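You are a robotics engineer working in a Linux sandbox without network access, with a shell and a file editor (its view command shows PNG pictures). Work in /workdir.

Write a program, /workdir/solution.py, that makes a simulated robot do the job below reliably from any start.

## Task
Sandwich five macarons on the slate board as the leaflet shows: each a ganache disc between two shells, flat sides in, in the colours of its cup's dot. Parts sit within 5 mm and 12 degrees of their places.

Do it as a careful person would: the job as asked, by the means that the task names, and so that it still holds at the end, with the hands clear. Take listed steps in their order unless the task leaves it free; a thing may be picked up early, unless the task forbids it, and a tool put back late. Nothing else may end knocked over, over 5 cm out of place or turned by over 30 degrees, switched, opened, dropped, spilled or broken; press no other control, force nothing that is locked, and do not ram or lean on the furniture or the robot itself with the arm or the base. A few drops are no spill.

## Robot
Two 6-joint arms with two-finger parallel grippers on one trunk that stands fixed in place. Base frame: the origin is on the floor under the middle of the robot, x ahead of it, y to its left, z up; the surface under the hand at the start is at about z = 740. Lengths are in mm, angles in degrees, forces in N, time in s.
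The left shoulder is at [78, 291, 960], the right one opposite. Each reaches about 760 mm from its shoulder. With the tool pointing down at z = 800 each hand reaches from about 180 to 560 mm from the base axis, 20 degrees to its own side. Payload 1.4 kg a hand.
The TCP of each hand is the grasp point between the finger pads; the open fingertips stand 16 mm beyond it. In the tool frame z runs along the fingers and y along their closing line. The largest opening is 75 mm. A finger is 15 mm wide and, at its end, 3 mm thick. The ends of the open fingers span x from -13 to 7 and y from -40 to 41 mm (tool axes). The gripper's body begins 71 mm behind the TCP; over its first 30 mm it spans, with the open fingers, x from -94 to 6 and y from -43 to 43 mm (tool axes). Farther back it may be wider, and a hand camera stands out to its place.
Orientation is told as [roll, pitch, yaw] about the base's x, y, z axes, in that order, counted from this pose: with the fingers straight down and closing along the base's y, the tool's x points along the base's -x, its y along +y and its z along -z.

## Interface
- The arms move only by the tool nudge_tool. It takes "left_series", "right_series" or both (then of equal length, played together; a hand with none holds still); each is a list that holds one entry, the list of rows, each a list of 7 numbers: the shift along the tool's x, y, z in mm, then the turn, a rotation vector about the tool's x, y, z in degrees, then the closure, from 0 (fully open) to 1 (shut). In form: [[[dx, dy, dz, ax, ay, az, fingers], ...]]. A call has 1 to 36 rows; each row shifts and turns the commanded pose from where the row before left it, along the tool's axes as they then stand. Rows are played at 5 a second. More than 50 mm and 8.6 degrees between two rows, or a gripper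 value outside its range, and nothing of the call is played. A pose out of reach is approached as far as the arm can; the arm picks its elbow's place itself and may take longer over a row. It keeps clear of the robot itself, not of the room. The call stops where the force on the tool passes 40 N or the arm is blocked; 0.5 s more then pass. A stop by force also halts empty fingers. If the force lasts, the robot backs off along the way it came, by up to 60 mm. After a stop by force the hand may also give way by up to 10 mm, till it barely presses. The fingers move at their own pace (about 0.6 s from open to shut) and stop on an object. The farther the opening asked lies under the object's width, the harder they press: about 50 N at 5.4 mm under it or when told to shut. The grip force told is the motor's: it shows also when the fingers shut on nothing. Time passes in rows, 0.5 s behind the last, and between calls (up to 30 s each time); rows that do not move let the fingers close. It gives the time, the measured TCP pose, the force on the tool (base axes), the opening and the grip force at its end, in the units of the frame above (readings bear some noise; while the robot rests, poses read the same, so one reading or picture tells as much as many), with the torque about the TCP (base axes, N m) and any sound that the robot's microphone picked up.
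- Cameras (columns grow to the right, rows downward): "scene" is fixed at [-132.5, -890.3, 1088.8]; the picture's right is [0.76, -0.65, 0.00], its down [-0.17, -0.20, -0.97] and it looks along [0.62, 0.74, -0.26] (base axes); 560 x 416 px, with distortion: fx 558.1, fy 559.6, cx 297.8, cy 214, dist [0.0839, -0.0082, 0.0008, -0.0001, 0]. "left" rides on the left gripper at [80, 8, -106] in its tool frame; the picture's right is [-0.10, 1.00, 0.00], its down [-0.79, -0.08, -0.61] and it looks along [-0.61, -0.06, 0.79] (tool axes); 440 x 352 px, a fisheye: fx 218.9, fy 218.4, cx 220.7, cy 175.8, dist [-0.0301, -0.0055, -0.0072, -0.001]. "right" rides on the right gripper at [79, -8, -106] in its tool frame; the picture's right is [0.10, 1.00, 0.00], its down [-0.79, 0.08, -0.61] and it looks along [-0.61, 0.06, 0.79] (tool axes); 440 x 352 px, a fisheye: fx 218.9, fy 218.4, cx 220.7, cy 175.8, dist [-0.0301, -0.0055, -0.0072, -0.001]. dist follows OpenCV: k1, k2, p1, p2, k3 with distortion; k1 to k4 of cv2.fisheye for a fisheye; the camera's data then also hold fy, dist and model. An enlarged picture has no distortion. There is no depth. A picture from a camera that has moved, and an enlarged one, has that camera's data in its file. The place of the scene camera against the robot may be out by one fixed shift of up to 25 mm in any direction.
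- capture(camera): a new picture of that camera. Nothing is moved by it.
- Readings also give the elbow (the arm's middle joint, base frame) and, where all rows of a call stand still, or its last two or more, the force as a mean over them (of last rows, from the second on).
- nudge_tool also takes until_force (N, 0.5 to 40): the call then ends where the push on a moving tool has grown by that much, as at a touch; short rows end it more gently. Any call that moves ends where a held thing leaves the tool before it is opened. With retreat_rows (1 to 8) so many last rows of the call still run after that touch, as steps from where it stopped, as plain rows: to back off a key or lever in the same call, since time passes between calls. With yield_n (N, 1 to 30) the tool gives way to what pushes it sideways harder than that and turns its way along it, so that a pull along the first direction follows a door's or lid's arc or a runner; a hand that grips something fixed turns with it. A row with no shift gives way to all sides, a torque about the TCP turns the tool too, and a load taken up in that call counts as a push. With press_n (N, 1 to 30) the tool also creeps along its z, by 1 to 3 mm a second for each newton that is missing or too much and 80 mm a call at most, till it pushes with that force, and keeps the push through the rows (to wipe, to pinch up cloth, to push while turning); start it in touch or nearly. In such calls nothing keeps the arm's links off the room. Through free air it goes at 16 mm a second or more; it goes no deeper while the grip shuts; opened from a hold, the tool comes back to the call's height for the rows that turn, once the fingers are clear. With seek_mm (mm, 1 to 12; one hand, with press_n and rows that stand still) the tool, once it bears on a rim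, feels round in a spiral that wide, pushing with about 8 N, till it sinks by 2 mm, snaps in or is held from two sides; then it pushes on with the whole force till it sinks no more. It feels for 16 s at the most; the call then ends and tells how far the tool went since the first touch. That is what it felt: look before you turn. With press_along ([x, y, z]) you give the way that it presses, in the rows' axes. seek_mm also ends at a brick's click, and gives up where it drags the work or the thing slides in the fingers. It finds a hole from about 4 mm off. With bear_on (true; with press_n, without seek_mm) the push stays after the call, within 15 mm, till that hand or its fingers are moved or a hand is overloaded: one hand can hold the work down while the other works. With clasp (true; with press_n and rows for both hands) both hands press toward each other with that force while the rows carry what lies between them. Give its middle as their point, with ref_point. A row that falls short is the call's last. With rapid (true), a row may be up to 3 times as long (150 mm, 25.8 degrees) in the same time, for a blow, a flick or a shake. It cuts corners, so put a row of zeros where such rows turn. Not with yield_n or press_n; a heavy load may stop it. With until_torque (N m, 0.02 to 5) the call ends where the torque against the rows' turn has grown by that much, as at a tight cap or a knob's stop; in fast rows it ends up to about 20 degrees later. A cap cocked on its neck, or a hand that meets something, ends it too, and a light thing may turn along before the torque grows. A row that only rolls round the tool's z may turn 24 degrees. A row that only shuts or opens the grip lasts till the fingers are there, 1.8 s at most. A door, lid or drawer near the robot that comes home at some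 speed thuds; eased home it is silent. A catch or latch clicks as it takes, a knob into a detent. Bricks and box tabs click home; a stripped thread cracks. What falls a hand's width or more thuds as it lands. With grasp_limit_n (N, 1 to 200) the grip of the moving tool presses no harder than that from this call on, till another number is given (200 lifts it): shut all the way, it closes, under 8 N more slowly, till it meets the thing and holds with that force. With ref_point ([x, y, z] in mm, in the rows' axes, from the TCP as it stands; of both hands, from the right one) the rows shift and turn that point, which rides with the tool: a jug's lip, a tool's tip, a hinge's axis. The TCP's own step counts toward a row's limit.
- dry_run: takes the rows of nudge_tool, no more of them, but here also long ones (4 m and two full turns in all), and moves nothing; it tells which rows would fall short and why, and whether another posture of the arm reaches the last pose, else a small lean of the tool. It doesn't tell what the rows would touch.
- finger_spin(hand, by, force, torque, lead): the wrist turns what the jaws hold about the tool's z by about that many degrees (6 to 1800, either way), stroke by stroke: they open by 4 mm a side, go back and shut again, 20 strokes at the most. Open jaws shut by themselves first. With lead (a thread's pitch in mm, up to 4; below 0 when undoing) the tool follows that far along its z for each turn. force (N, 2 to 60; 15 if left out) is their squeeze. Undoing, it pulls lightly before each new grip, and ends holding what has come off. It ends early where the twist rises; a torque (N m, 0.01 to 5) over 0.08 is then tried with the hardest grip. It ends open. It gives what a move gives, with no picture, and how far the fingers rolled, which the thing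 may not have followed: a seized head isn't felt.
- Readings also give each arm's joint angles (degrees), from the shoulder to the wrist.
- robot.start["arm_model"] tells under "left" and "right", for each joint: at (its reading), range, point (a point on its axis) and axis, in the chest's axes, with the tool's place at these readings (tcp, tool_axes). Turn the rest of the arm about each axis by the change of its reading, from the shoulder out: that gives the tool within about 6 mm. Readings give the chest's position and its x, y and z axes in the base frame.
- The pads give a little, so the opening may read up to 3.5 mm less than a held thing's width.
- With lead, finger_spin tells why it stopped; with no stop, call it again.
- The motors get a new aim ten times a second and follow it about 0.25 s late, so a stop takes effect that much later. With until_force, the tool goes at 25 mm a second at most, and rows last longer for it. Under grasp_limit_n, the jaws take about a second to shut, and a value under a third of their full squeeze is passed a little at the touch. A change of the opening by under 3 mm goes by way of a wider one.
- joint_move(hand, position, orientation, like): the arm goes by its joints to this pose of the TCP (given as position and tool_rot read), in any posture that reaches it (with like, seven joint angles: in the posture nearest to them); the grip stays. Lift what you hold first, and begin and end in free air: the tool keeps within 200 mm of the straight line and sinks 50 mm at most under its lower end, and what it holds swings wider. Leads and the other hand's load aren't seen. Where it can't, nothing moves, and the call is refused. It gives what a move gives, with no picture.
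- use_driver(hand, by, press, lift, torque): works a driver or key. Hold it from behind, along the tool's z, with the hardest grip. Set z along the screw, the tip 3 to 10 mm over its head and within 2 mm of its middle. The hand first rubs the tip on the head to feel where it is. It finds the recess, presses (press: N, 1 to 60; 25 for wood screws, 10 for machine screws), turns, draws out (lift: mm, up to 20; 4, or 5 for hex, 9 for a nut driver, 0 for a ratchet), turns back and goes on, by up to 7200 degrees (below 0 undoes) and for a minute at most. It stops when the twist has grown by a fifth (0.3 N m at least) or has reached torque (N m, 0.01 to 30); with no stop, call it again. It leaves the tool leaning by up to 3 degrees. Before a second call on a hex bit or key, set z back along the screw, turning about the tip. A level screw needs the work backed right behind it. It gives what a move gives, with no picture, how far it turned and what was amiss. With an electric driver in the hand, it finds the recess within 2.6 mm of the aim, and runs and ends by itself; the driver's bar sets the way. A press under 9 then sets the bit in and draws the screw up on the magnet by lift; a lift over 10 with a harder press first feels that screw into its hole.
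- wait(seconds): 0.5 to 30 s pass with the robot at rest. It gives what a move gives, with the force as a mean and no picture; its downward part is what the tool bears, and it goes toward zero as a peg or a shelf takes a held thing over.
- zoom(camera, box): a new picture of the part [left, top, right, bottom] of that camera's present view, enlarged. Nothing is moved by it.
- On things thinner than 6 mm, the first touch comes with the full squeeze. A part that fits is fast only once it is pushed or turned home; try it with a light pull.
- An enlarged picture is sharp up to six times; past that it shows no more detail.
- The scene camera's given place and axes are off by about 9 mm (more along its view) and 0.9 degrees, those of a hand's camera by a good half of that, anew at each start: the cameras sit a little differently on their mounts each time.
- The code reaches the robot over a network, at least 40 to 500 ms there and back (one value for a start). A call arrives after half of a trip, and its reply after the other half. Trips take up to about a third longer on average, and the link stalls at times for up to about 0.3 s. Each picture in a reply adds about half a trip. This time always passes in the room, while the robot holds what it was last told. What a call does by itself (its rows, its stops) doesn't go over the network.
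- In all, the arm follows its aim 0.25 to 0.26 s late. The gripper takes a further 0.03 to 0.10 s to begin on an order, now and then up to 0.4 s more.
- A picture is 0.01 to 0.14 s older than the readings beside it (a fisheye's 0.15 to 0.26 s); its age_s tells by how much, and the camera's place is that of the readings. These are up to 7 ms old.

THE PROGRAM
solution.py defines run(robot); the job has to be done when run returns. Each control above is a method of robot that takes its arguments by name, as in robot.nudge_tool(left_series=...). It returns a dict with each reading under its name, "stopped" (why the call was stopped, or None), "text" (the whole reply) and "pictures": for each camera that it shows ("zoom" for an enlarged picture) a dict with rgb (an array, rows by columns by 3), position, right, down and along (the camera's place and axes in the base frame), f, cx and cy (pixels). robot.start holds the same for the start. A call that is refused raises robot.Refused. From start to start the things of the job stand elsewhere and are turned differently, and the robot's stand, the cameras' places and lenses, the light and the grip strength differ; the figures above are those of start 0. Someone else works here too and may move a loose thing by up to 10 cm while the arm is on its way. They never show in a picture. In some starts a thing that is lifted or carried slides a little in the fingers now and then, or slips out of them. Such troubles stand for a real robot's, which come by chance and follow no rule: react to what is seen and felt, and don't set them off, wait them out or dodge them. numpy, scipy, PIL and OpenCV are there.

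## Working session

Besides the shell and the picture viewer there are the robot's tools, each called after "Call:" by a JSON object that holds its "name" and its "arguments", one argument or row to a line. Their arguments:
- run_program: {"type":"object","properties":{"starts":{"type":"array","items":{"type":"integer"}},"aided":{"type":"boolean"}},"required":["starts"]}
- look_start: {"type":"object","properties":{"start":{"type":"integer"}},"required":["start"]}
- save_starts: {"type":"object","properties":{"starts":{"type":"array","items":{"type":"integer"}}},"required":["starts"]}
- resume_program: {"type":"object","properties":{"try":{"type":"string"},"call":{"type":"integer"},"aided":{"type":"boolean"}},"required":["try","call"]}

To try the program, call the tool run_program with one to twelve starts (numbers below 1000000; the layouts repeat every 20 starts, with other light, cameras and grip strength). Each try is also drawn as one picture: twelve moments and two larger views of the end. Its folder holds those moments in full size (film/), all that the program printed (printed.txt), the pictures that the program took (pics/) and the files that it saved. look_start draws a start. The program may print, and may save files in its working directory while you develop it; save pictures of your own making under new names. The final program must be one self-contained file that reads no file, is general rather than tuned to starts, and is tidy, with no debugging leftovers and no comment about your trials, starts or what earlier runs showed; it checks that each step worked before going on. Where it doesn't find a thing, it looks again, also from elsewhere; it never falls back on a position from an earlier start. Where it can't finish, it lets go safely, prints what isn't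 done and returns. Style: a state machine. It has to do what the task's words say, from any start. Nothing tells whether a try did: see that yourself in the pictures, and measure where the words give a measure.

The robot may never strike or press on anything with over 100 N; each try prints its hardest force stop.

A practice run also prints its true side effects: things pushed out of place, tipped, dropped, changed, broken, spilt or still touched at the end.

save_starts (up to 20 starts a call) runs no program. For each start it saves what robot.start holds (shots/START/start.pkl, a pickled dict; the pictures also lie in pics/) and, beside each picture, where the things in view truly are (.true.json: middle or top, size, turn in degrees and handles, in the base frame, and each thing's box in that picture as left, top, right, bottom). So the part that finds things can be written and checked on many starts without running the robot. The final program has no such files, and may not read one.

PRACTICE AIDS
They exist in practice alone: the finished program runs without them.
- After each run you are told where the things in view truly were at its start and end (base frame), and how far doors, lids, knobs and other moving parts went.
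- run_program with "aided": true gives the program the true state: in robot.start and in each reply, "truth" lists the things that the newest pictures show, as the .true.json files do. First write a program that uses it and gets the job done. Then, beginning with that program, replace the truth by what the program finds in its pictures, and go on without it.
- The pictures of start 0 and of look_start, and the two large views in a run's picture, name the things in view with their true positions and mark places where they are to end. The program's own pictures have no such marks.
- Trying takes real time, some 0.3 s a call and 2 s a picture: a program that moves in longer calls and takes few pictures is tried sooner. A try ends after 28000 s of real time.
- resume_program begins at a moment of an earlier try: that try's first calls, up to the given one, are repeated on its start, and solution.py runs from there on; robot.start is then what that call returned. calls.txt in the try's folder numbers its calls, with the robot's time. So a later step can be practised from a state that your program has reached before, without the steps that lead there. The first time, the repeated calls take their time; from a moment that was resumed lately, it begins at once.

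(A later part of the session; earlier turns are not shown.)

```bash
cd /workdir && cat src/h_job.py
```

```text
# ------------------------------------------------------------- state machine

class State(Enum):
    SURVEY = auto()
    CHOOSE = auto()
    APPROACH = auto()
    SWAP = auto()
    GRASP = auto()
    CARRY = auto()
    AIM = auto()
    CLOSE_IN = auto()
    SET_DOWN = auto()
    RELEASE = auto()
    CHECK = auto()
    SEEK_PART = auto()
    SEEK_BOARD = auto()
    TURN_BACK = auto()
    INSPECT = auto()
    WIND_UP = auto()
    DONE = auto()


class Job:
    """Each state is a method that does one step, checks it and names the next state."""

    def __init__(self, robot):
        self.robot = robot
        self.right, self.left = Hand(robot, 'right'), Hand(robot, 'left')
        self.scene = Scene()
        self.planner = Planner(self.scene, [self.right, self.left])
        self.hand = None            # the one that is away from its parking place
        self.transfer = None
        self.yaw = 0.0
        self.grip = None            # the held part's middle from the fingertips, in tool axes
        self.origin = None          # where the held part lay
        self.tries = Counter()
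        self.inspected = set()      # cups
        self.given_up = {}          # cup: why

    def run(self):
        state = State.SURVEY
        while state is not State.DONE:
            dbg('==', state.name, self.transfer and str(self.transfer.part))  #dbg
            try:
                state = getattr(self, state.name.lower())()
            except self.robot.Refused as refusal:
                print(f'The robot refused a call: {refusal}')
                state = State.DONE if state is State.WIND_UP else State.WIND_UP
        self.report()

    def report(self):
        if not self.scene.parts:
            print('Not done: the board and the parts were not found.')
        for part in self.scene.parts:
            if not part.placed:
                print(f'Not done: the {part} is not in its place; {self.given_up.get(part.cup, "the work broke off")}.')

    # -- helpers

    @property
    def part(self):
        return self.transfer.part

    def too_often(self, what, limit):
        """Counts a try at something and tells whether it was one too many."""
        self.tries[what] += 1
        return self.tries[what] > limit

    def give_up(self, part, why):
        self.given_up[part.cup] = f'the {part} {why}'
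        return State.CHOOSE

    def travel(self, goal):
        """Go to a stance by a free way.  If that fails, the planner will shun the stance."""
        route = self.planner.route(self.hand, goal, self.transfer and self.part)
        if route is not None and self.hand.move(route):
            return True
        self.planner.failed.append((self.hand, goal))
        return False

    def take_turn(self, hand):
        """Park the other hand before this one works."""
        if self.hand not in (None, hand):
            self.hand.set_opening(FULL_OPENING)
            if not (self.scene.parts and self.travel(self.hand.park)):
                self.hand.move([self.hand.stance().at(self.hand.park.tip[2]), self.hand.park])
        self.hand = hand

    def rise(self):
        stance = self.hand.stance()
        return stance.tip[2] > HOVER_Z - 5 or self.hand.move([stance.at(HOVER_Z)], pace=0.5)

    def try_otherwise(self, stance, state):
        """Back away from a stance that didn't serve, and shun it from now on."""
        self.planner.failed.append((self.hand, stance))
        self.rise()
        return state

    def holds_part(self):
        return self.hand.closure == 1 and -6 < self.hand.opening - DIAMETER[self.part.kind] < 3

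    def lost_part(self):
        """The fingers are empty; the part lies somewhere below them."""
        self.grip = None
        self.part.centre = at_height(self.hand.pose()[0], TRAY_Z + HALF_HEIGHT[self.part.kind])
        self.inspected.clear()
        return State.SEEK_PART

    def goal(self):
        return self.scene.place_of(self.part) if self.transfer.spot is None else self.transfer.spot

    def grasp_stance(self):
        pitch = self.transfer.pitch
        return Stance(grasp_tip(self.part.kind, self.part.centre, self.yaw, pitch), self.yaw, pitch)

    def release_stance(self, above):
        pitch = self.transfer.pitch
        return Stance(self.goal() + above * UP - attitude(self.yaw, pitch) @ self.grip, self.yaw, pitch)

    def held_centre(self):
        tip, rot = self.hand.pose()
        return tip + rot @ self.grip

    def observe(self, close_up=True):
        """Take a picture; gives it, the loose parts that it confirms and whether it confirms the board."""
        view = self.hand.look(close_up)
        if self.grip is not None:
            self.part.centre = self.held_centre()
        return view, *self.scene.observe(self.hand, view)

    def sight_held(self, view):
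        """The held part's sighting; it may have slid in the fingers."""
        view.block_out()
        rot, expected = self.hand.pose()[1], self.held_centre()
        for slide in (0, 5, -5, 10):
            sighting = fit_part(view, self.part.kind, expected + rot @ [-slide, 0, 0], 5)
            if sighting and sighting.share > 0.33 and sighting.agreement > 0.65:
                dbg('  held', self.grip, 'miss', rot.T @ (sighting.centre(view) - expected), '%.2f %.2f' % (sighting.share, sighting.agreement), slide)  #dbg
                return replace(sighting, local=sighting.local * HELD_LOOKS)
        dbg('  held: not seen')  #dbg
        return None

    def measure_grip(self, view):
        """Weigh where the part is seen in the fingers against where it was thought to be; gives the sighting."""
        sighting = self.sight_held(view)
        if sighting is not None:
            rot = self.hand.pose()[1]
            weights = sighting.weights @ view.rot.T @ rot
            normal, miss = weights.T @ weights, (sighting.centre(view) - self.held_centre()) @ rot
            self.grip = self.grip + np.linalg.solve(normal + np.diag(1 / GRIP_SPREAD ** 2), normal @ miss)
        return sighting

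    # -- states

    def survey(self):
        """Look round with both hands, calibrate them, and find the leaflet, the board and the parts."""
        if self.too_often('survey', 3):
            return State.WIND_UP
        scene, hands = self.scene, (self.right, self.left)
        elsewhere = (self.tries['survey'] - 1) * np.array([-15.0, 25.0, 15.0])
        scene.cups, scene.parts = [], []
        self.take_turn(self.left)
        self.look_round(self.right, FIRST_LOOKS, elsewhere)
        self.register((0.3, 0.2))
        scene.leaflet = find_leaflet(self.right.model.survey)
        if scene.leaflet is None:
            return State.SURVEY
        for hand in hands:
            self.look_round(hand, CLOSE_LOOKS[hand.side], elsewhere + (scene.leaflet.centre - NEAR_LEAFLET) * [1, 0.6, 0])
        things = self.register((0.3, 0.2, 0.15))
        views = self.right.model.survey + self.left.model.survey
        if any(hand.model.fingertips is None for hand in hands) or not scene.read_board(things, views):
            return State.SURVEY
        if len(scene.find_parts(things, scene.parts)) < len(scene.parts) and self.tries['survey'] < 2:
            return State.SURVEY
        for reach in (7, 4, 3):
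            for view in views:
                scene.sight(view, reach)
            for hand in hands:
                hand.model.solve((10, 5, 3, 3))
            scene.adopt_marks()
        scene.leaflet = find_leaflet(self.right.model.survey) or scene.leaflet
        dbg([(c.shell, c.ganache) for c in scene.cups], scene.board, [h.model.flaws for h in hands])  #dbg
        return State.CHOOSE

    def look_round(self, hand, stances, shift):
        self.take_turn(hand)
        model = hand.model
        for numbers in stances:
            stance = stance_of(*numbers)
            hand.move([replace(stance, tip=stance.tip + shift)], rest=2)
            model.survey.append(hand.look())
            if stance.pitch >= 25:
                model.survey.append(hand.look(close_up=True))
        close_ups = [view for view in model.survey if view.fisheye is None]
        model.fingertips = find_fingertips(close_ups, model.mount_pos, model.mount_rot)

    def register(self, slacks):
        """Calibrate both hands roughly from the round things in their pictures; gives those things."""
        views = self.right.model.survey + self.left.model.survey
        for slack in slacks:
            for view in views:
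                view.block_out()
            things = gather(views, slack)
            self.right.model.solve()
            self.left.model.solve()
        return things

    def choose(self):
        """Take the part that is easiest to bring in the lowest open layer; but first clear the cups of later parts."""
        waiting = [part for part in self.scene.parts if not part.placed and part.cup not in self.given_up]
        if not waiting:
            return State.INSPECT
        layer = [part for part in waiting if part.kind == waiting[0].kind]
        strays = [part for part in waiting if part not in layer and self.scene.blocks_a_cup(part)]
        transfers = (list(filter(None, (self.planner.transfer(part, aside=True) for part in strays)))
                     or list(filter(None, (self.planner.transfer(part) for part in layer if part.centre is not None))))
        if not transfers:
            return self.give_up(layer[0], 'was not found' if layer[0].centre is None else 'is out of reach')
        last = self.transfer and self.part
        transfer = min(transfers, key=lambda t: t.cost + (t.hand is not self.hand) - 2 * (t.part is last))
        dbg('  plan', transfer.part, transfer.hand.side, transfer.pitch, transfer.spot, transfer.cost)  #dbg
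        if self.too_often(transfer.part, 10):
            return self.give_up(transfer.part, 'could not be brought there')
        self.take_turn(transfer.hand)
        self.transfer = transfer
        return State.APPROACH

    def approach(self):
        """Bring the open fingers just over the part, looking at it on the way down."""
        hand, part = self.hand, self.part
        self.yaw = self.planner.best_yaw(hand, part, part.centre, self.transfer.pitch)
        hand.set_opening(DIAMETER[part.kind] + OPEN_BY)
        if self.yaw is None or not self.travel(self.grasp_stance().at(HOVER_Z)):
            return State.CHOOSE
        if part not in self.observe()[1]:
            return self.try_otherwise(self.grasp_stance(), State.SEEK_PART)
        if norm(part.centre - self.scene.place_of(part)) < GOOD_WITHIN:
            return State.CHECK
        over = self.grasp_stance().at(part.centre[2] + viewing_height(self.transfer.pitch))
        if not hand.move([over], pace=0.4):
            return self.try_otherwise(over, State.CHOOSE)
        if part not in self.observe()[1]:
            return self.try_otherwise(over, State.SEEK_PART)
        on_tray = not self.scene.blocks_a_cup(part)
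        return State.SWAP if (on_tray or part.kind == 'lower') and self.scene.is_upside_down(part) else State.GRASP

    def swap(self):
        """The shell lies the wrong side up for its layer: it changes roles with the other one of its colour."""
        self.rise()
        twin = self.scene.twin_of(self.part)
        if twin is None:
            return self.give_up(self.part, 'lies the wrong side up')
        self.part.swap_with(twin)
        return State.CHOOSE

    def grasp(self):
        """Go down round the part, shut gently and lift it."""
        hand, part, stance = self.hand, self.part, self.grasp_stance()
        hand.ease_down(stance)
        miss = hand.pose()[0] - stance.tip
        if norm(miss[:2]) > 3.5 or miss[2] > 3:
            return self.try_otherwise(stance, State.CHOOSE)
        hand.grip(0)
        if not self.holds_part():
            hand.grip(DIAMETER[part.kind] + OPEN_BY)
            return State.SEEK_PART
        tip, rot = hand.pose()
        self.grip, self.origin, part.mark = (part.centre - tip) @ rot * [1, 0, 1], part.centre, None
        if abs(part.centre[2] - HALF_HEIGHT[part.kind] - TRAY_Z) < 1:
            self.scene.free_spots.append(at_height(part.centre, TRAY_Z))
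        return State.CARRY

    def carry(self):
        """Lift the part and bring it over its goal."""
        self.rise()
        self.yaw = self.planner.best_yaw(self.hand, self.part, self.goal(), self.transfer.pitch)
        arrived = self.holds_part() and self.yaw is not None and self.travel(self.release_stance(0).at(HOVER_Z))
        if not self.holds_part():
            return self.lost_part()
        if not arrived:
            return State.TURN_BACK if self.yaw is None or self.too_often(('carry', self.part), 3) else State.CARRY
        return State.AIM

    def aim(self):
        """See the goal, what already lies there, and the part in the fingers."""
        view, _, board_seen = self.observe()
        if self.transfer.spot is None:
            if not board_seen:
                return State.SEEK_BOARD
            stack = self.part.cup.stack
            if stack and not self.scene.lies_right(view, stack[-1]) and not self.too_often(('below', self.part), 1):
                below = stack.pop()
                below.put_at(below.centre)
                return State.TURN_BACK
        self.measure_grip(view)
        return State.CLOSE_IN

    def close_in(self):
        """Bring the part just over its goal, and see both once more."""
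        over = self.release_stance(viewing_height(self.transfer.pitch))
        arrived = self.hand.move([over], pace=0.4)
        if not self.holds_part():
            return self.lost_part()
        if not arrived:
            return self.try_otherwise(over, State.TURN_BACK if self.too_often(('carry', self.part), 3) else State.CARRY)
        view, _, board_seen = self.observe()
        self.measure_grip(view)
        return State.SET_DOWN if board_seen or self.transfer.spot is not None else State.SEEK_BOARD

    def set_down(self):
        """Lower the part onto its goal and see whether it is in the right place; if not, lift it a little."""
        hand, part = self.hand, self.part
        hand.ease_down(self.release_stance(0), SET_HEIGHTS[part.kind])
        if not self.holds_part():
            return self.lost_part()
        view = self.observe()[0]
        sighting, centre, goal = self.measure_grip(view), self.held_centre(), self.goal()
        tip, rot = hand.pose()
        if sighting is not None:
            centre = sighting.centre_at(view, goal[2] if part.kind == 'ganache' else max(goal[2], centre[2]))[0]
        dbg('  rests', centre - goal, 'by grip', self.held_centre() - goal, true_offset(part))  #dbg
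        part.centre = at_height(centre, goal[2])
        if self.transfer.spot is not None or gap(centre, goal) < AIM_WITHIN or self.too_often(('set', part), 2):
            return State.RELEASE
        self.grip = (centre - tip) @ rot
        hand.move([hand.stance().at(tip[2] + 14)], pace=0.4)
        return State.CLOSE_IN

    def release(self):
        """Open and lift the empty fingers."""
        self.hand.grip(DIAMETER[self.part.kind] + 10)
        self.grip = None
        self.part.put_at(self.part.centre)
        self.rise()
        return State.CHECK

    def check(self):
        """See that the part lies where it should; if not, it counts as loose again."""
        part = self.part
        _, seen, board_seen = self.observe()
        if part not in seen:
            return State.SEEK_PART
        if self.transfer.spot is not None:
            return State.CHOOSE
        if not board_seen:
            return State.SEEK_BOARD
        if part.kind == 'lower' and self.scene.is_upside_down(part):
            return State.SWAP
        off = gap(part.centre, self.scene.place_of(part))
        dbg('  check', part.centre - self.scene.place_of(part), part.flat, true_offset(part))  #dbg
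        if off < GOOD_WITHIN or off < ALLOWED and self.too_often(('mend', part), 2):
            part.mark = None
            part.cup.stack.append(part)
        return State.CHOOSE

    def seek_part(self):
        """Look for a part that isn't where it was thought to be, from one place after another."""
        scene, part = self.scene, self.part
        self.rise()
        self.hand.set_opening(FULL_OPENING)
        for hand, stance in self.planner.lookouts(part.centre, self.hand):
            self.take_turn(hand)
            self.travel(stance)
            view, seen, board_seen = self.observe(close_up=False)
            if not board_seen:
                scene.find_board(view)
            if part in seen or scene.find_strays(view, seen, part):
                return State.CHOOSE
        return self.give_up(part, 'was lost from sight')

    def seek_board(self):
        """Look for the board, which isn't where it was thought to be."""
        hand, holding = self.hand, self.grip is not None
        self.rise()
        if not self.too_often(('board', self.part), 4):
            for other, stance in self.planner.lookouts(self.scene.place_of(self.part), hand):
                if holding and other is not hand:
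                    continue
                self.take_turn(other)
                self.travel(replace(stance, pitch=self.transfer.pitch) if holding else stance)
                if holding and not self.holds_part():
                    return self.lost_part()
                if self.scene.find_board(other.look()):
                    return State.CARRY if holding else State.SEEK_PART
        self.give_up(self.part, 'could not be aimed at its cup')
        return State.TURN_BACK if holding else State.CHOOSE

    def turn_back(self):
        """The goal can't be had with this hold: bring the part to a free spot, or else back to where it lay."""
        if self.too_often(('back', self.part), 4):
            return State.WIND_UP
        spot = self.planner.resting_spot(self.hand, self.part, self.transfer.pitch)
        self.transfer.spot = self.origin if spot is None else spot
        self.tries['carry', self.part] = 0
        return State.CARRY

    def inspect(self):
        """Look once more at the top of every stack."""
        cup = next((cup for cup in self.scene.cups if cup not in self.inspected and cup not in self.given_up), None)
        if cup is None:
            return State.WIND_UP
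        self.inspected.add(cup)
        transfer = self.planner.transfer(cup.stack[-1])
        if transfer is None:
            return State.INSPECT
        self.take_turn(transfer.hand)
        self.transfer = replace(transfer, spot=None)
        self.yaw = self.planner.best_yaw(self.hand, self.part, self.part.centre, transfer.pitch)
        if not self.travel(self.grasp_stance().at(HOVER_Z + 15)):
            return State.INSPECT
        cup.stack.pop().put_at(self.part.centre)
        return State.CHECK

    def wind_up(self):
        """Put down what is still held, and park."""
        if self.grip is not None and self.holds_part():
            self.hand.ease_down(self.hand.stance().at(TABLE_Z))
            self.hand.grip(DIAMETER[self.part.kind] + 10)
        if self.hand is not None:
            self.rise()
            self.take_turn(None)
        return State.DONE


def run(robot):
    Job(robot).run()
```

```bash
cd /workdir && cat src/d_calib.py src/e_hand.py src/g_plan.py
```

```text
# --------------------------------------------------------------- calibration

@dataclass(eq=False)
class Mark:
    """A thing's place for as long as it lies still; it ties the pictures of that time together."""
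    centre: np.ndarray
    yaw: float = 0.0
    anchor: np.ndarray = None       # its place as the leading hand sees it


class Calibration:
    """What one arm's readings truly mean, learnt from the pictures of its camera.

    The flaws are: joint offsets, the sag of three joints under load, shift and lean of the
    arm's base, turn and shift of the camera's mount.  Each picture also has a small drift."""

    USUAL = np.r_[np.zeros(6), 0.06, 0.08, 0.5, np.zeros(11)]
    SPREAD = np.r_[[3.5] * 6, 0.05, 0.06, 0.3, [8] * 3, [1.2] * 2, [0.6] * 3, [5] * 3]
    DRIFT = np.r_[[0.15] * 3, [0.5] * 3]
    RECENT = 10

    def __init__(self, chain, mount_pos, mount_rot, leads):
        self.chain, self.mount_pos, self.mount_rot, self.leads = chain, mount_pos, mount_rot, leads
        self.flaws, self.drift = self.USUAL.copy(), np.zeros(6)
        self.survey, self.recent = [], []
        self.fingertips = None

    def _loads(self, q):
        """Gravity's torque on shoulder, elbow and wrist, in N m."""
        tcp, rot, points, axes = self.chain.forward(q)
        shoulder, elbow, wrist, knuckle = np.moveaxis(points, -2, 0)[1:5]
        masses = [(1.5, (shoulder + elbow) / 2), (1.0, (elbow + wrist) / 2), (0.4, knuckle),
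                  (0.9, tcp + rot @ [-44, 0, -110])]
        return np.stack([sum(np.sum(np.cross(place - points[..., j, :], -0.00981 * mass * UP) * axes[..., j, :], -1)
                             for mass, place in masses[j - 1:]) for j in (1, 2, 3)], -1)

    def _tool(self, q, flaws, drift):
        sag = (flaws[..., 6:9] * self._loads(q)) @ np.eye(6)[1:4]
        tcp, rot = self.chain.forward(q + flaws[..., :6] + sag)[:2]
        lean = turn(flaws[..., 12:14] @ np.eye(3)[:2])
        tcp = self.chain.shoulder + apply(lean, tcp - self.chain.shoulder) + flaws[..., 9:12]
        return tcp + drift[..., 3:], turn(drift[..., :3]) @ lean @ rot

    def _mount(self, flaws):
        return self.mount_pos + flaws[..., 17:20], self.mount_rot @ turn(flaws[..., 14:17])

    def fingertip_pose(self, q):
        """Where the fingertips truly are at these readings, and the true tool axes."""
        tcp, rot = self._tool(q, self.flaws, self.drift)
        return tcp + rot @ FINGERTIP, rot

    def readings_for(self, tip, rot, rounds=3):
        """The TCP and tool axes that are read when the fingertips truly have this pose."""
        read_pos, read_rot = tip - rot @ FINGERTIP, rot
        for _ in range(rounds):
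            q = self.chain.inverse(read_pos, read_rot)[0]
            reached_pos, reached_rot = self.chain.forward(q)[:2]
            true_tip, true_rot = self.fingertip_pose(q)
            read_rot = rot @ flip(true_rot) @ reached_rot
            read_pos = reached_pos + (tip - rot @ FINGERTIP) - (true_tip - true_rot @ FINGERTIP)
        return read_pos, read_rot

    def place(self, view):
        """Give a view its true pose and the shape of the gripper in it."""
        tcp, rot = self._tool(view.q, self.flaws, view.drift)
        mount_pos, mount_rot = self._mount(self.flaws)
        view.pos, view.rot = tcp + rot @ mount_pos, rot @ mount_rot
        fingers = [(corners + [0, view.opening / 2, 0]) * [1, side, 1] for corners in FINGER_ENDS for side in (1, -1)]
        view.gripper = [tcp + corners @ rot.T for corners in fingers + [GRIPPER_BODY]]

    def learn(self, view):
        """Add a picture taken at work; from now on its drift counts."""
        if view.sightings:
            self.recent = self.recent[1 - self.RECENT:] + [view]
            self.solve((6, 3, 3))
        self.drift = view.drift

    def solve(self, tolerances=(30, 15, 8, 5, 3, 3)):
        """Fit flaws, drifts and marks to all sightings; those many spreads off count little."""
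        views = self.survey + self.recent
        owners = np.array([i for i, view in enumerate(views) for _ in view.sightings], int)
        sightings = [sighting for view in views for sighting in view.sightings]
        if not sightings:
            return
        marks = list(dict.fromkeys(sighting.mark for sighting in sightings))
        targets = np.array([marks.index(sighting.mark) for sighting in sightings])
        anchored = [i for i, mark in enumerate(marks) if mark.anchor is not None and not self.leads]
        anchors = np.reshape([marks[i].anchor for i in anchored], (-1, 3))
        spots, measured, weights = (np.array([getattr(sighting, name) for sighting in sightings])
                                    for name in ('spot', 'local', 'weights'))
        q = np.array([view.q for view in views])
        places = np.ravel([[*mark.centre[:2], mark.yaw] for mark in marks])
        usual = np.r_[self.USUAL, np.zeros(6 * len(views)), places]
        spread = np.r_[self.SPREAD, np.tile(self.DRIFT, len(views)), np.full(len(places), 200.0)]

        def unpack(values):
            flaws, drifts, poses = np.split(values, [20, 20 + 6 * len(views)], 1)
            return flaws[:, None], drifts.reshape(len(values), -1, 6), poses.reshape(len(values), -1, 3)

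        def misses(values):
            flaws, drifts, poses = unpack(values)
            tcp, rot = self._tool(q, flaws, drifts)
            mount_pos, mount_rot = self._mount(flaws)
            camera_pos, camera_rot = tcp + apply(rot, mount_pos), rot @ mount_rot
            points = (poses * [1, 1, 0])[:, targets] + apply(turn(poses[..., 2:] * UP)[:, targets], spots)
            local = apply(flip(camera_rot)[:, owners], points - camera_pos[:, owners])
            found = [apply(weights, local - measured), (poses[:, anchored] - anchors) / [2, 2, 0.7]]
            if self.fingertips is not None:
                found.append((apply(flip(mount_rot), FINGERTIP - mount_pos) - self.fingertips) / 0.2)
            return np.concatenate(found, 1)

        values = np.r_[self.flaws, np.ravel([view.drift for view in views]), places]
        flaws, drifts, poses = unpack(robust_fit(misses, values, usual, spread, tolerances)[None])
        self.flaws = flaws[0, 0]
        for view, drift in zip(views, drifts[0]):
            view.drift = drift
            self.place(view)
        for mark, pose in zip(marks, poses[0]):
            mark.centre, mark.yaw = at_height(pose, 0), pose[2]
            if self.leads:
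                mark.anchor = pose


def robust_fit(misses, values, usual, spread, tolerances):
    """Gauss-Newton with a prior.  misses maps a stack of values to a stack of rows of three."""
    probes = np.vstack([np.zeros(len(values)), 1e-4 * np.diag(spread)])
    for tolerance in tolerances:
        rows = misses(values + probes)
        rows = rows / np.sqrt(1 + np.sum(rows[0] ** 2, -1, keepdims=True) / tolerance ** 2)
        jac = (rows[1:] - rows[0]).reshape(len(values), -1) / 1e-4
        slope = jac @ rows[0].ravel() + (values - usual) / spread
        values = values - spread * np.linalg.solve(jac @ jac.T + np.eye(len(values)), slope)
    return values


# --------------------------------------------------------------------- hands

@dataclass
class Stance:
    """Where the fingertips are, which way the hand faces and how far its fingers lean forward."""
    tip: np.ndarray
    yaw: float
    pitch: float

    @property
    def rot(self):
        return attitude(self.yaw, self.pitch)

    def at(self, z):
        return Stance(at_height(self.tip, z), self.yaw, self.pitch)


def stance_of(x, y, z, yaw, pitch):
    return Stance(np.array([x, y, z], float), yaw, pitch)


def camera_axes(picture):
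    return Rotation.from_matrix(np.array([picture['right'], picture['down'], picture['along']]).T).as_matrix()


class Hand:
    """One arm with its gripper and its camera."""

    def __init__(self, robot, side):
        self.robot, self.side = robot, side
        self.chain = Chain(robot.start['arm_model'][side], np.array(robot.start['chest position']))
        self.closure = 0.0
        self.lag = np.zeros(6)      # of the joints behind their commands
        self._note(robot.start)
        picture = robot.start['pictures'][side]
        self.camera_bias = picture['position'] - (self.read_pos + self.read_rot @ CAMERA_MOUNT[side])
        self.model = Calibration(self.chain, CAMERA_MOUNT[side], self.read_rot.T @ camera_axes(picture),
                                 leads=side == 'right')
        self.park = stance_of(*PARKS[side])
        self.park_angles = self.chain.inverse(self.park.tip, self.park.rot)[0]

    def _note(self, reply):
        self.read_pos = np.array(reply[f'{self.side}_position'], float)
        self.read_rot = Rotation.from_euler('xyz', reply[f'{self.side}_tool_rot'], degrees=True).as_matrix() @ TOOL_DOWN
        self.opening = reply[f'{self.side}_grip_width']
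        self.support = reply[f'{self.side}_wrist_force'][2]

    def angles(self):
        return self.chain.inverse(self.read_pos, self.read_rot)[0]

    def pose(self):
        """The true place of the fingertips and the true tool axes."""
        return self.model.fingertip_pose(self.angles())

    def stance(self):
        tip, rot = self.pose()
        yaw = bearing(np.cross(rot[:, 1], UP))
        return Stance(tip, yaw, float(np.degrees(np.arctan2(rot[:, 2] @ heading(yaw), -rot[2, 2]))))

    def _play(self, rows, **options):
        """Play rows; False if they were stopped or fell short."""
        for first in range(0, len(rows), 36):
            series = [[[*map(float, row), self.closure] for row in rows[first:first + 36]]]
            reply = self.robot.nudge_tool(**{f'{self.side}_series': series}, **options)
            self._note(reply)
            dbg(' move', self.side[0], len(rows), options, 't', reply['clock'], 'F', reply[f'{self.side}_wrist_force'], 'w', self.opening, reply[f'{self.side}_grasp_force'], reply['stopped'] or '', [k for k in reply if 'reach' in k] or '')  #dbg
            if reply['stopped'] or any('out of reach' in key for key in reply):
                return False
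        return True

    def _arrival(self, q, stance):
        """The joint angles at a stance, coming straight from the angles q; notes how the joints will lag there."""
        start_pos, start_rot = self.chain.forward(q)[:2]
        pos, rot = self.model.readings_for(stance.tip, stance.rot)
        share = np.array([[0.5], [0.8], [0.95], [1.0]])
        path = self.chain.inverse(start_pos + (pos - start_pos) * share,
                                  turn(rotvec(rot @ start_rot.T) * share) @ start_rot)[0]
        for step in np.diff([q, *path], axis=0):
            self.lag = np.clip(self.lag - 4 * step, -PLAY, PLAY)
        return path[-1]

    def move(self, stances, pace=1.0, rest=1, **options):
        """Go through these stances on straight lines, easing in and out at each; False if stopped on the way."""
        rows, q = [], self.angles()
        elbow = q[2]
        for stance in stances:
            pos, rot = self.chain.forward(q - self.lag)[:2]
            q = self._arrival(q, stance)
            goal_pos, goal_rot = self.chain.forward(q - self.lag)[:2]
            shift, twist = rot.T @ (goal_pos - pos), rotvec(rot.T @ goal_rot)
            count = int(np.ceil(1.5 * max(norm(shift) / 48, norm(twist) / 8.4, 0.01) / pace))
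            share = np.linspace(0, 1, count + 1)
            share = share ** 2 * (3 - 2 * share)
            rows += [np.r_[turn(twist * a).T @ shift, twist] * (b - a) for a, b in zip(share, share[1:])]
        if min(elbow, q[2]) < STEADY_ELBOW and abs(q[2] - elbow) > 2:
            rest += 13
        done = self._play(rows + [np.zeros(6)] * rest, **options)
        self.lag = np.clip(self.lag + 0.35 * (self.angles() - q), -PLAY, PLAY) if done else np.zeros(6)
        dbg('   to', stance.tip, round(stance.yaw), round(stance.pitch), 'miss', self.pose()[0] - stance.tip)  #dbg
        return done

    def ease_down(self, stance, heights=(4, 1, 0)):
        """Go down through these heights over a stance, each step making up for the last; a touch ends it."""
        in_air = self.support
        for above in heights:
            step = stance.at(stance.tip[2] + above)
            if self.pose()[0][2] > step.tip[2] + 0.7:
                stopped = not self.move([step], 0.2, until_force=STOP_FORCE)
                if stopped or above < 2 and self.support > in_air + TOUCH_FORCE:
                    return

    def set_opening(self, width):
        """The fingers go to this width with the next move."""
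        self.closure = float(np.clip(1 - width / FULL_OPENING, 0, 1))

    def grip(self, width):
        self.set_opening(width)
        self._play([np.zeros(6)] * 2, grasp_limit_n=GRIP_FORCE)

    def look(self, close_up=False):
        if close_up:
            picture = self.robot.zoom(camera=self.side, box=CLOSE_UP)['pictures']['zoom']
        else:
            picture = self.robot.capture(camera=self.side)['pictures'][self.side]
        self.read_rot = camera_axes(picture) @ self.model.mount_rot.T
        self.read_pos = picture['position'] - self.camera_bias - self.read_rot @ self.model.mount_pos
        view = View(picture, self.angles(), self.opening)
        self.model.place(view)
        view.block_out()
        return view


# ------------------------------------------------------------------ planning

def grasp_tip(kind, centre, yaw, pitch):
    """Where the fingertips go to hold a part by its widest line (also for stacks of angles)."""
    ahead = np.asarray(5.5 - 0.11 * pitch)[..., None] * heading(yaw)
    return centre - ahead + (TIP_HEIGHT[kind] - HALF_HEIGHT[kind]) * UP


def viewing_height(pitch):
    """The least height over its goal at which the hand's camera still looks down on it."""
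    return max(10.0, 2.4 * (pitch - 25))


def box_distance(points, low, high):
    return np.linalg.norm(np.maximum(np.maximum(low - points, points - high), 0), axis=-1)


def line_distance(points, a, b):
    share = np.clip(np.sum((points - a) * (b - a), -1) / np.sum((b - a) ** 2, -1), 0, 1)
    return np.linalg.norm(points - a - share[..., None] * (b - a), axis=-1)


@dataclass
class Transfer:
    """One part's way in one hand: to its cup, or to a free spot from where the other hand goes on."""
    part: Part
    hand: Hand
    pitch: float
    spot: np.ndarray
    cost: float


class Planner:
    """Chooses hands, stances and ways that are in reach and clear of everything."""

    def __init__(self, scene, hands):
        self.scene, self.hands = scene, hands
        self.free_up_to = 0.0
        self.failed = []        # (hand, stance) that could not be reached

    def _wall(self):
        """The wall stands somewhere behind the leaflet and behind every place where a part has lain."""
        self.free_up_to = max(self.free_up_to, self.scene.leaflet.centre[0] + 160,
                              *(part.centre[0] + 75 for part in self.scene.known_parts()))
        return self.free_up_to

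    @staticmethod
    def _room_to_body(hand, q, balls):
        """The hand's room to the stand, the shoulder and the upper arm, as the robot reckons it from its readings."""
        tcp, rot, joints, _ = hand.chain.forward(q)
        centres = tcp[:, None] + balls[:, :3] @ flip(rot)
        shoulder, elbow = joints[:, 1:2], joints[:, 2:3]
        arm = [line_distance(centres, shoulder, end) - ARM_RADIUS for end in (elbow, shoulder - 150 * UP)]
        return np.min(np.min([box_distance(centres, *PLATFORM) + 5, *arm], 0) - balls[:, 3], 1)

    def _room(self, hand, tips, rots, opening, carried):
        """For a stack of poses: the arm's room (below 0 if out of reach), the hand's room among the parts, the elbow's bend."""
        q, short = hand.chain.inverse(*hand.model.readings_for(tips, rots, 1), margin=4)
        elbow, *wrist = np.moveaxis(hand.chain.forward(q + hand.model.flaws[:6])[2], 1, 0)[2:]
        arm = np.stack([(elbow + wrist[0]) / 2, *wrist], 1) + hand.model.flaws[9:12]
        fingers = FINGER_BALLS + [0, opening / 2, 0, 0]
        balls = np.vstack([fingers, fingers * [1, -1, 1, 1], BODY_BALLS])
        centres = np.concatenate([tips[:, None] + (balls[:, :3] - FINGERTIP) @ flip(rots), arm], 1)
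        radii = np.r_[balls[:, 3], [ARM_RADIUS] * 4]

        leaflet = self.scene.leaflet
        slanted = (centres - at_height(leaflet.centre, TABLE_Z)) @ turn(leaflet.yaw * UP) @ turn([0, LEAFLET_LEAN, 0])
        other = next(h for h in self.hands if h is not hand)
        parked = other.chain.forward(other.park_angles)
        parked = np.vstack([parked[0], parked[2], (parked[2][1] + parked[2][2]) / 2])
        room = np.min([
            box_distance(slanted, [0, -LEAFLET_HALF_WIDTH, 0], [150, LEAFLET_HALF_WIDTH, LEAFLET_LENGTH]) - 10,
            box_distance(centres, *PLATFORM),
            self._wall() - centres[..., 0],
            np.linalg.norm(centres[..., None, :] - parked, axis=-1).min(-1) - 70,
            np.where(radii > 10, centres[..., 2] - RIM_Z + 5, 99)], 0) - radii
        room = np.min([room.min(1), self._room_to_body(hand, q, balls),
                       np.where(short < 1, q[:, 2] - LEAST_ELBOW, -short)], 0)

        parts = [part for part in self.scene.known_parts()
                 if part is not carried and not (carried and part.placed and part.cup is carried.cup)]
        among = [np.maximum(np.linalg.norm((centres - part.centre)[..., :2], axis=-1) - DIAMETER[part.kind] / 2,
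                            centres[..., 2] - part.centre[2] - HALF_HEIGHT[part.kind]) - radii for part in parts]
        return room, np.min(among, (0, 2)), q[:, 2]

    def ratings(self, hand, part, centre, pitches=PITCHES):
        """For each pitch, the cost of the best way to hold a part at this place, and its yaw."""
        turns = np.arange(-75.0, 76, 15)
        pitch, yaw = np.meshgrid(pitches, bearing(centre - hand.chain.shoulder) + turns, indexing='ij')
        room, among, bend = self._room(hand, grasp_tip(part.kind, centre, yaw.ravel(), pitch.ravel()),
                                       attitude(yaw.ravel(), pitch.ravel()), DIAMETER[part.kind] + OPEN_BY, part)
        cost = (np.maximum(1 - room / 25, 0) ** 2 * 3 + np.maximum(1 - among / 6, 0) ** 2 * 4
                + np.maximum(STEADY_ELBOW + 5 - bend, 0) ** 2 / 12)
        cost = np.where((room > 0) & (among > 0), cost, np.inf).reshape(pitch.shape)
        cost = cost + ((pitch - 15) / 12) ** 2 + (turns / 45) ** 2
        for stance in (stance for other, stance in self.failed if other is hand and gap(stance.tip, centre) < 25):
            cost = cost + 4 * ((np.abs(yaw - stance.yaw) < 20) & (np.abs(pitch - stance.pitch) < 8))
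        return cost.min(1), yaw[0, cost.argmin(1)]

    def best_yaw(self, hand, part, centre, pitch):
        costs, yaws = self.ratings(hand, part, centre, [pitch])
        return yaws[0] if np.isfinite(costs[0]) else None

    def free_spots(self, part):
        """Middles for this part on spots of the trays that other parts have left."""
        others = [other.centre for other in self.scene.known_parts() if other is not part]
        return [spot + HALF_HEIGHT[part.kind] * UP for spot in self.scene.free_spots
                if all(gap(spot, centre) > 48 for centre in others)]

    def resting_spot(self, hand, part, pitch):
        """The free spot where this hand can best lay down the part that it holds, or None."""
        rated = [(self.ratings(hand, part, spot, [pitch])[0][0] + gap(spot, part.centre) / 200, spot)
                 for spot in self.free_spots(part)]
        cost, spot = min(rated, key=lambda pair: pair[0], default=(np.inf, None))
        return spot if np.isfinite(cost) else None

    def transfer(self, part, aside=False):
        """The cheapest first leg of a part's way to its cup, or None.  If aside, it leads to a free spot."""
        picks = {hand: self.ratings(hand, part, part.centre)[0] for hand in self.hands}
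        flat_view = np.maximum(PITCHES - 25, 0) / 1.8
        places = {hand: self.ratings(hand, part, self.scene.place_of(part))[0] + flat_view for hand in self.hands}
        options = [(hand, None, picks[hand] + places[hand] + (np.inf if aside else 0)) for hand in self.hands]
        if min(costs.min() for _, _, costs in options) > RELAY_COST:
            for spot in self.free_spots(part):
                stops = {hand: self.ratings(hand, part, spot)[0] for hand in self.hands}
                options += [(first, spot, picks[first] + stops[first] + RELAY_COST + np.min(stops[last] + places[last]))
                            for first, last in itertools.product(self.hands, repeat=2) if gap(spot, part.centre) > 20]
        hand, spot, costs = min(options, key=lambda option: option[2].min())
        return Transfer(part, hand, PITCHES[costs.argmin()], spot, costs.min()) if np.isfinite(costs.min()) else None

    def lookouts(self, place, first):
        """Hands and stances from which to look for something: round its last place first, then everywhere."""
        spots = [at_height(place, HOVER_Z + 50) + [x, y, 0] for x, y in ((0, 0), (-70, 0), (0, 110), (0, -110), (80, 0))]
        spots += [np.array([x, y, HOVER_Z + 70]) + self.scene.leaflet.centre for x, y in TABLE_LOOKS]
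        for spot in spots:
            for hand in sorted(self.hands, key=lambda hand: hand is not first):
                yaw, pitch = np.reshape(np.meshgrid([0.0, -30, 30, -60, 60], [10.0, 0, 25]), (2, -1))
                yaw = yaw + bearing(spot - hand.chain.shoulder)
                room, _, bend = self._room(hand, np.tile(spot, (len(yaw), 1)), attitude(yaw, pitch), FULL_OPENING, None)
                room = np.minimum(room, bend - STEADY_ELBOW)
                if room.max() > 5:
                    best = np.argmax(np.minimum(room, 20))
                    first = hand
                    yield hand, Stance(spot, yaw[best], pitch[best])
                    break

    def _lane(self, hand, y, z):
        """A stance in the free lane in front of the leaflet."""
        tip = np.array([max(self.scene.leaflet.centre[0] - 140, 315), y, z])
        return Stance(tip, 0.7 * bearing(tip - hand.chain.shoulder), 12.0)

    def route(self, hand, goal, carried):
        """Stances that lead to a goal with room to spare, or else with the most room; None if there is none."""
        start = hand.stance()
        a, b = start.tip[1], goal.tip[1]
        detours = [[]] + [[self._lane(hand, y, z) for y in ys] for z in (HOVER_Z, HOVER_Z + 70)
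                          for ys in ([(a + b) / 2], [0.75 * a + 0.25 * b], [0.25 * a + 0.75 * b], [a], [b],
                                     [0.75 * a + 0.25 * b, 0.25 * a + 0.75 * b], [a, b])]
        best, most = None, -4.0
        share = np.linspace(0, 1, 14)[:, None]
        for detour in detours:
            stops = np.array([[*s.tip, s.yaw, s.pitch] for s in [start, *detour, goal]])
            path = np.vstack([p + (q - p) * share for p, q in zip(stops, stops[1:])])
            room, among, _ = self._room(hand, path[:, :3], attitude(path[:, 3], path[:, 4]), hand.opening, carried)
            room = np.minimum(room, 2 * among)
            if room.min() > min(25, room[0] - 2, room[-1] - 2):
                return detour + [goal]
            if room.min() > most:
                best, most = detour + [goal], room.min()
        return best
```

```bash
cd /workdir && cat build.py harness.py x_fault.py t52.py lib.py score.py; ls runs
```

```text
import glob,sys
src=''.join(open(f).read() for f in sorted(glob.glob('/workdir/src/*.py')))
if len(sys.argv)>1 and sys.argv[1]=='final':
    src=''.join(l for l in src.splitlines(True) if not l.rstrip().endswith('#dbg'))
else:
    src+=''.join(open(f).read() for f in sys.argv[1:])+open('/workdir/harness.py').read()
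compile(src,'solution.py','exec'); open('/workdir/solution.py','w').write(src); print(len(src.splitlines()),'lines')


# ---- development harness
import pickle as _pickle, time as _time, traceback as _tb
np.set_printoptions(suppress=True, linewidth=200, precision=1)
_LOG = open('log.txt', 'w'); _REC = []
def dbg(*a):
    print(*a, file=_LOG); _LOG.flush()
class Recorder:
    def __init__(s, robot):
        s.robot, s.start, s.Refused = robot, robot.start, robot.Refused
        s.f = open('rec.pkl', 'wb'); _pickle.dump(('start', {}, robot.start), s.f); s.n = 0
    def __getattr__(s, name):
        def call(**kw):
            r = getattr(s.robot, name)(**kw); s.n += 1
            _pickle.dump((name, kw, r), s.f); s.f.flush()
            if r.get('pictures'):
                dbg(' pic', s.n, name, kw.get('camera'))
                TRUTH[:] = r.get('truth') or []
            return r
        return call
TRUTH = []
def true_offset(part):
    B = [t for t in TRUTH if 'slate' in t['name']]
    if not B: return ''
    place = on_mark(Mark(at_height(B[0]['centre'], 0), B[0]['yaw']), np.array([part.cup.offset, 13.5, STACK_Z[part.kind]]))
    T = sorted((t for t in TRUTH if t['name'].startswith(part.name)), key=lambda t: norm(t['centre'] - place))
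    return 'TRUE', T and (T[0]['centre'] - place, T[0]['tilt'])
_run = run
def run(robot):
    t0 = _time.time(); c0 = _time.process_time()
    try:
        _run(Recorder(robot))
    except Exception:
        dbg(_tb.format_exc()); print(_tb.format_exc()[-600:])
    dbg('real', _time.time() - t0, 'cpu', _time.process_time() - c0, 'ended', _time.ctime())


# ---- fault injection (development only)
_carry = Job.carry
def _faulty_carry(self):
    if not hasattr(self, 'rng'):
        self.rng = np.random.default_rng(int(abs(self.robot.start['left_position'][0] * 1e3 + self.robot.start['right_position'][1] * 10)))
        self.carries = 0
        self.drops = set(self.rng.choice(np.arange(2, 20), 5, replace=False))
        a = self.rng.uniform(0, 360)
        b = Mark(self.scene.board.centre + self.rng.uniform(25, 70) * heading(a), self.scene.board.yaw + self.rng.uniform(-15, 15))
        dbg('  FAULT board', b.centre - self.scene.board.centre, b.yaw - self.scene.board.yaw)
        self.scene.board, self.scene.board_mark = b, Mark(b.centre, b.yaw)
    self.carries += 1
    if self.carries in self.drops:
        self.rise()
        self.yaw = self.planner.best_yaw(self.hand, self.part, self.goal(), self.transfer.pitch)
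        route = self.yaw is not None and self.planner.route(self.hand, self.release_stance(0).at(HOVER_Z), self.part)
        if route:
            a, b = ([self.hand.stance()] + route)[-2:]
            f = max(1 - self.rng.uniform(0, 150) / max(gap(a.tip, b.tip), 1), 0)
            self.hand.move(route[:-1] + [Stance(a.tip + f * (b.tip - a.tip), a.yaw + f * (b.yaw - a.yaw), b.pitch)])
            self.hand.grip(48); self.hand.grip(0)
            dbg('  FAULT drop', self.part, self.hand.pose()[0], 'from goal', gap(self.hand.pose()[0], self.goal()))
            return self.lost_part()
    return _carry(self)
Job.carry = _faulty_carry
# evidence per disc in the recorded surveys
from lib import *
import lib
def load(pat='*'):
    for f in sorted(glob.glob(f'/workdir/ds/sv_{pat}.pkl')):
        scene,things,truth=pickle.load(open(f,'rb'))
        for v in {id(v):v for fs in things.values() for v,_ in fs}.values(): v.rgb=v.rgb.astype(np.float32); v.block_out()
        discs=[m for m,fs in scene._on_table(things).items() if fs[0][1].sort=='disc']
        P=[(c,m.centre) for c in truth.values() for m in discs if gap(c,m.centre)<60]
        M=overlay(P,8)[0]
        yield f.split('sv_')[1][:-4],scene,things,{k:on_mark(M,c) for k,c in truth.items()}
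if __name__=='__main__':
    W={}
    for run,scene,things,truth in load():
        for (k,n),c in truth.items():
            ms=[(m,fs) for m,fs in things.items() if fs[0][1].sort=='disc' and gap(m.centre,c)<20]
            if not ms: print(run,k,n,'not gathered'); continue
            m,fs=max(ms,key=lambda x:len(x[1])); blobs=[b for _,b in sharpest_first(fs)[:5]]
            u={r:np.mean([unlikeness(b.colour,r) for b in blobs]) for r in COLOURS}; rival=min((r for r in u if r!=n),key=u.get)
            W.setdefault((k=='ganache',n),[]).append((np.median([b.width for b in blobs]),u[n],u[rival]-u[n]))
            if u[rival]-u[n]<0: print(run,k,n,'%.1f vs %s %.1f'%(u[n],rival,u[rival]),'w %.1f'%W[k=='ganache',n][-1][0],len(fs),[b.colour.round() for b in blobs[:2]])
    for k in sorted(W): a=np.array(W[k]); print(k,'width %.1f±%.1f [%.1f %.1f]'%(a[:,0].mean(),a[:,0].std(),a[:,0].min(),a[:,0].max()),'unlike %.1f max %.1f'%(a[:,1].mean(),a[:,1].max()),'margin %.1f min %.1f'%(a[:,2].mean(),a[:,2].min()))
import pickle,glob,sys,json,time
exec(''.join(open(f).read() for f in sorted(glob.glob('/workdir/src/*.py'))))
from mont import mont
np.set_printoptions(suppress=True,linewidth=200,precision=2)
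def raw_view(pic,side,R=None,p=None,opening=75.):
    v=View(pic,None,opening); Rc=Rotation.from_matrix(np.array([pic['right'],pic['down'],pic['along']]).T).as_matrix()
    v.rot=Rc if R is None else R; v.pos=np.array(pic['position']) if p is None else p
    s=1 if side=='left' else -1
    Rm=Rotation.from_matrix(np.array([[-0.098*s,0.995,0],[-0.787,-0.078*s,-0.612],[-0.609,-0.06*s,0.791]]).T).as_matrix()
    Rt=v.rot@Rm.T; pt=v.pos-Rt@CAMERA_MOUNT[side]; v.Rm=Rm
    v.gripper=[pt+((c+[0,opening/2,0])*[1,sg,1])@Rt.T for c in FINGER_ENDS for sg in(1,-1)]+[pt+GRIPPER_BODY@Rt.T]
    v.block_out(); return v
def dbg(*a):
    if VERBOSE: print(*a)
VERBOSE=False
TRUTH=[]
def records(run):
    f=open(f'/workdir/runs/{run}/rec.pkl','rb'); o=[]
    while True:
        try: o.append(pickle.load(f))
        except EOFError: return o
class Stub:
    class Refused(Exception): pass
    def __init__(s,start): s.start=start
def start_of(n): return pickle.load(open(f'/workdir/shots/{n}/start.pkl','rb'))
def true_offset(p): return ''
class Replay:
    class Refused(Exception): pass
    def __init__(s,R): s.R=R; s.start=R[0][2]; s.n=0
    def __getattr__(s,name):
        def call(**kw):
            s.n+=1; assert s.R[s.n][0]==name,(s.n,name,s.R[s.n][0]); return s.R[s.n][2]
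        return call
# per part: true offset at each stage (aided runs)
from lib import *
import re
np.set_printoptions(precision=1)
def nums(s): return np.array([float(x) for x in re.findall(r'-?\d+\.?\d*',s)])
def offsets(T):
    B=[t for t in T if 'slate' in t['name']]
    if not B: return {}
    M=Mark(at_height(B[0]['centre'],0),B[0]['yaw']); o={}
    for t in T:
        if t['size'][0]<50 and 755<t['centre'][2]<781:
            k='g' if 'ganache' in t['name'] else 'l' if t['tilt']>90 else 'u'
            pl=min((on_mark(M,np.array([x,13.5,0])) for x in CUP_OFFSETS),key=lambda c:gap(c,t['centre']))
            if gap(pl,t['centre'])<25: o[t['name'].split()[0],k]=(np.array(t['centre'])-pl,min(t['tilt'],180-t['tilt']))
    return o
PAIR=dict(green='chocolate',yellow='mango',purple='vanilla',brown='caramel',blue='raspberry')
if __name__=='__main__':
  for run in sys.argv[1:]:
    R=records(run); last={}; first={}; st=None
    for l in open(f'runs/{run}/log.txt'):
        if l.startswith('=='): st=l.split()
        elif l.startswith(' pic'):
            o=offsets(R[int(l.split()[1])][2]['truth']); last.update(o)
            if st[1]=='CHECK' and (st[2],st[3][0]) in o: first.setdefault((st[2],st[3][0]),o[st[2],st[3][0]])
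    f=lambda D,k:'%.1f'%norm(D[k][0][:2]) if k in D else ' - '
    print(run[4:].ljust(8),' | '.join(' '.join(k[1]+f(first,k)+'>'+f(last,k) for k in((s,'l'),(g,'g'),(s,'u'))) for s,g in PAIR.items()))
002_start6
003_start0
004_start1
004_start4
005_start7
006_start1
007_start13
008_start0
008_start13
008_start15
008_start3
008_start6
008_start8
009_start0
009_start13
009_start6
009_start8
010_start0
010_start6
011_start13
012_start0
012_start13
012_start15
012_start3
012_start6
012_start8
013_start15
014_start15
015_start1
015_start12
015_start14
015_start17
015_start2
015_start20
015_start23
015_start26
015_start28
015_start33
015_start35
015_start9
016_start10
016_start11
016_start14
016_start16
016_start18
016_start19
016_start20
016_start28
016_start33
016_start4
016_start5
016_start7
017_start0
017_start11
017_start13
017_start3
017_start6
017_start8
```

```bash
cd /workdir && python3 build.py && cat t51.py && ls ds | head -60 && timeout 500 python3 t52.py
```

```text
1854 lines
# replays surveys and stores what find_parts sees
from lib import *
import lib,os
class Stop(Exception): pass
for run in sys.argv[1:]:
    if os.path.exists(f'ds/sv_{run}.pkl'): continue
    R=records(run); rob=Replay(R); job=Job(rob)
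    def fp(things,wanted):
        truth={}
        for r in R[:rob.n+1]:
            for t in r[2].get('truth') or []:
                if t['size'][0]<50: truth['ganache' if 'ganache' in t['name'] else 'lower' if t['tilt']>90 else 'upper',t['name'].split()[0]]=np.array(t['centre'],float)
        vs={id(v):v for f in things.values() for v,_ in f}
        for v in vs.values(): v.rgb=v.rgb.astype(np.uint8); v.cover=None; v.sightings=[]
        del job.scene.find_parts; pickle.dump((job.scene,things,truth),open(f'ds/sv_{run}.pkl','wb')); raise Stop
    job.scene.find_parts=fp
    try:
        while job.survey() is State.SURVEY: pass
    except Stop: pass
    except Exception as e: print(run,'ERR',repr(e))
009_start0.pkl
009_start13.pkl
009_start6.pkl
009_start8.pkl
012_start0.pkl
012_start13.pkl
012_start15.pkl
012_start3.pkl
012_start6.pkl
012_start8.pkl
015_start1.pkl
015_start2.pkl
015_start20.pkl
015_start23.pkl
015_start26.pkl
015_start28.pkl
015_start33.pkl
015_start9.pkl
016_start10.pkl
016_start11.pkl
016_start14.pkl
016_start16.pkl
016_start18.pkl
016_start19.pkl
016_start4.pkl
016_start5.pkl
016_start7.pkl
sv_012_start0.pkl
sv_012_start13.pkl
sv_012_start15.pkl
sv_012_start3.pkl
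sv_012_start6.pkl
sv_012_start8.pkl
sv_015_start1.pkl
sv_015_start12.pkl
sv_015_start14.pkl
sv_015_start17.pkl
sv_015_start2.pkl
sv_015_start20.pkl
sv_015_start23.pkl
sv_015_start26.pkl
sv_015_start28.pkl
sv_015_start33.pkl
sv_015_start35.pkl
sv_015_start9.pkl
sv_016_start10.pkl
sv_016_start11.pkl
sv_016_start14.pkl
sv_016_start16.pkl
sv_016_start18.pkl
sv_016_start19.pkl
sv_016_start20.pkl
sv_016_start28.pkl
sv_016_start33.pkl
sv_016_start4.pkl
sv_016_start5.pkl
sv_016_start7.pkl
sv_017_start0.pkl
sv_017_start11.pkl
sv_017_start13.pkl
012_start13 ganache chocolate 0.8 vs brown 0.7 w 38.1 6 [array([76., 51., 39.], dtype=float32), array([74., 50., 38.], dtype=float32)]
012_start6 ganache chocolate 0.9 vs brown 0.6 w 38.9 6 [array([77., 54., 38.], dtype=float32), array([76., 52., 38.], dtype=float32)]
012_start8 ganache mango 2.0 vs caramel 0.6 w 40.5 3 [array([255., 236., 158.], dtype=float32), array([255., 210., 107.], dtype=float32)]
015_start1 ganache chocolate 0.8 vs brown 0.4 w 39.4 5 [array([100.,  69.,  51.], dtype=float32), array([93., 64., 47.], dtype=float32)]
015_start12 ganache chocolate 0.7 vs brown 0.5 w 38.6 6 [array([97., 67., 52.], dtype=float32), array([87., 61., 46.], dtype=float32)]
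017_start6 ganache chocolate 0.9 vs brown 0.6 w 39.0 6 [array([79., 54., 39.], dtype=float32), array([77., 52., 38.], dtype=float32)]
017_start8 ganache mango 2.0 vs caramel 0.6 w 40.7 3 [array([255., 237., 163.], dtype=float32), array([255., 210., 106.], dtype=float32)]
(False, 'blue') width 39.7±0.4 [39.0 40.5] unlike 0.3 max 0.5 margin 2.5 min 2.0
(False, 'brown') width 39.5±0.6 [37.5 41.2] unlike 0.3 max 0.5 margin 0.7 min 0.1
(False, 'green') width 40.7±1.0 [38.9 42.4] unlike 0.3 max 0.4 margin 2.1 min 1.6
(False, 'purple') width 39.8±0.6 [38.6 41.9] unlike 0.3 max 0.6 margin 2.0 min 1.4
(False, 'yellow') width 40.6±0.9 [38.9 43.0] unlike 0.3 max 0.7 margin 0.7 min 0.4
(True, 'caramel') width 39.5±0.4 [38.6 40.4] unlike 0.4 max 0.8 margin 0.9 min 0.5
(True, 'chocolate') width 37.3±1.3 [33.0 39.4] unlike 0.4 max 0.9 margin 0.6 min -0.3
(True, 'mango') width 40.1±0.4 [38.9 40.9] unlike 0.7 max 2.0 margin 1.3 min -1.4
(True, 'raspberry') width 38.6±0.6 [36.7 39.3] unlike 0.5 max 0.8 margin 3.4 min 2.5
(True, 'vanilla') width 39.2±0.6 [36.8 40.0] unlike 0.2 max 0.6 margin 1.2 min 0.7
```

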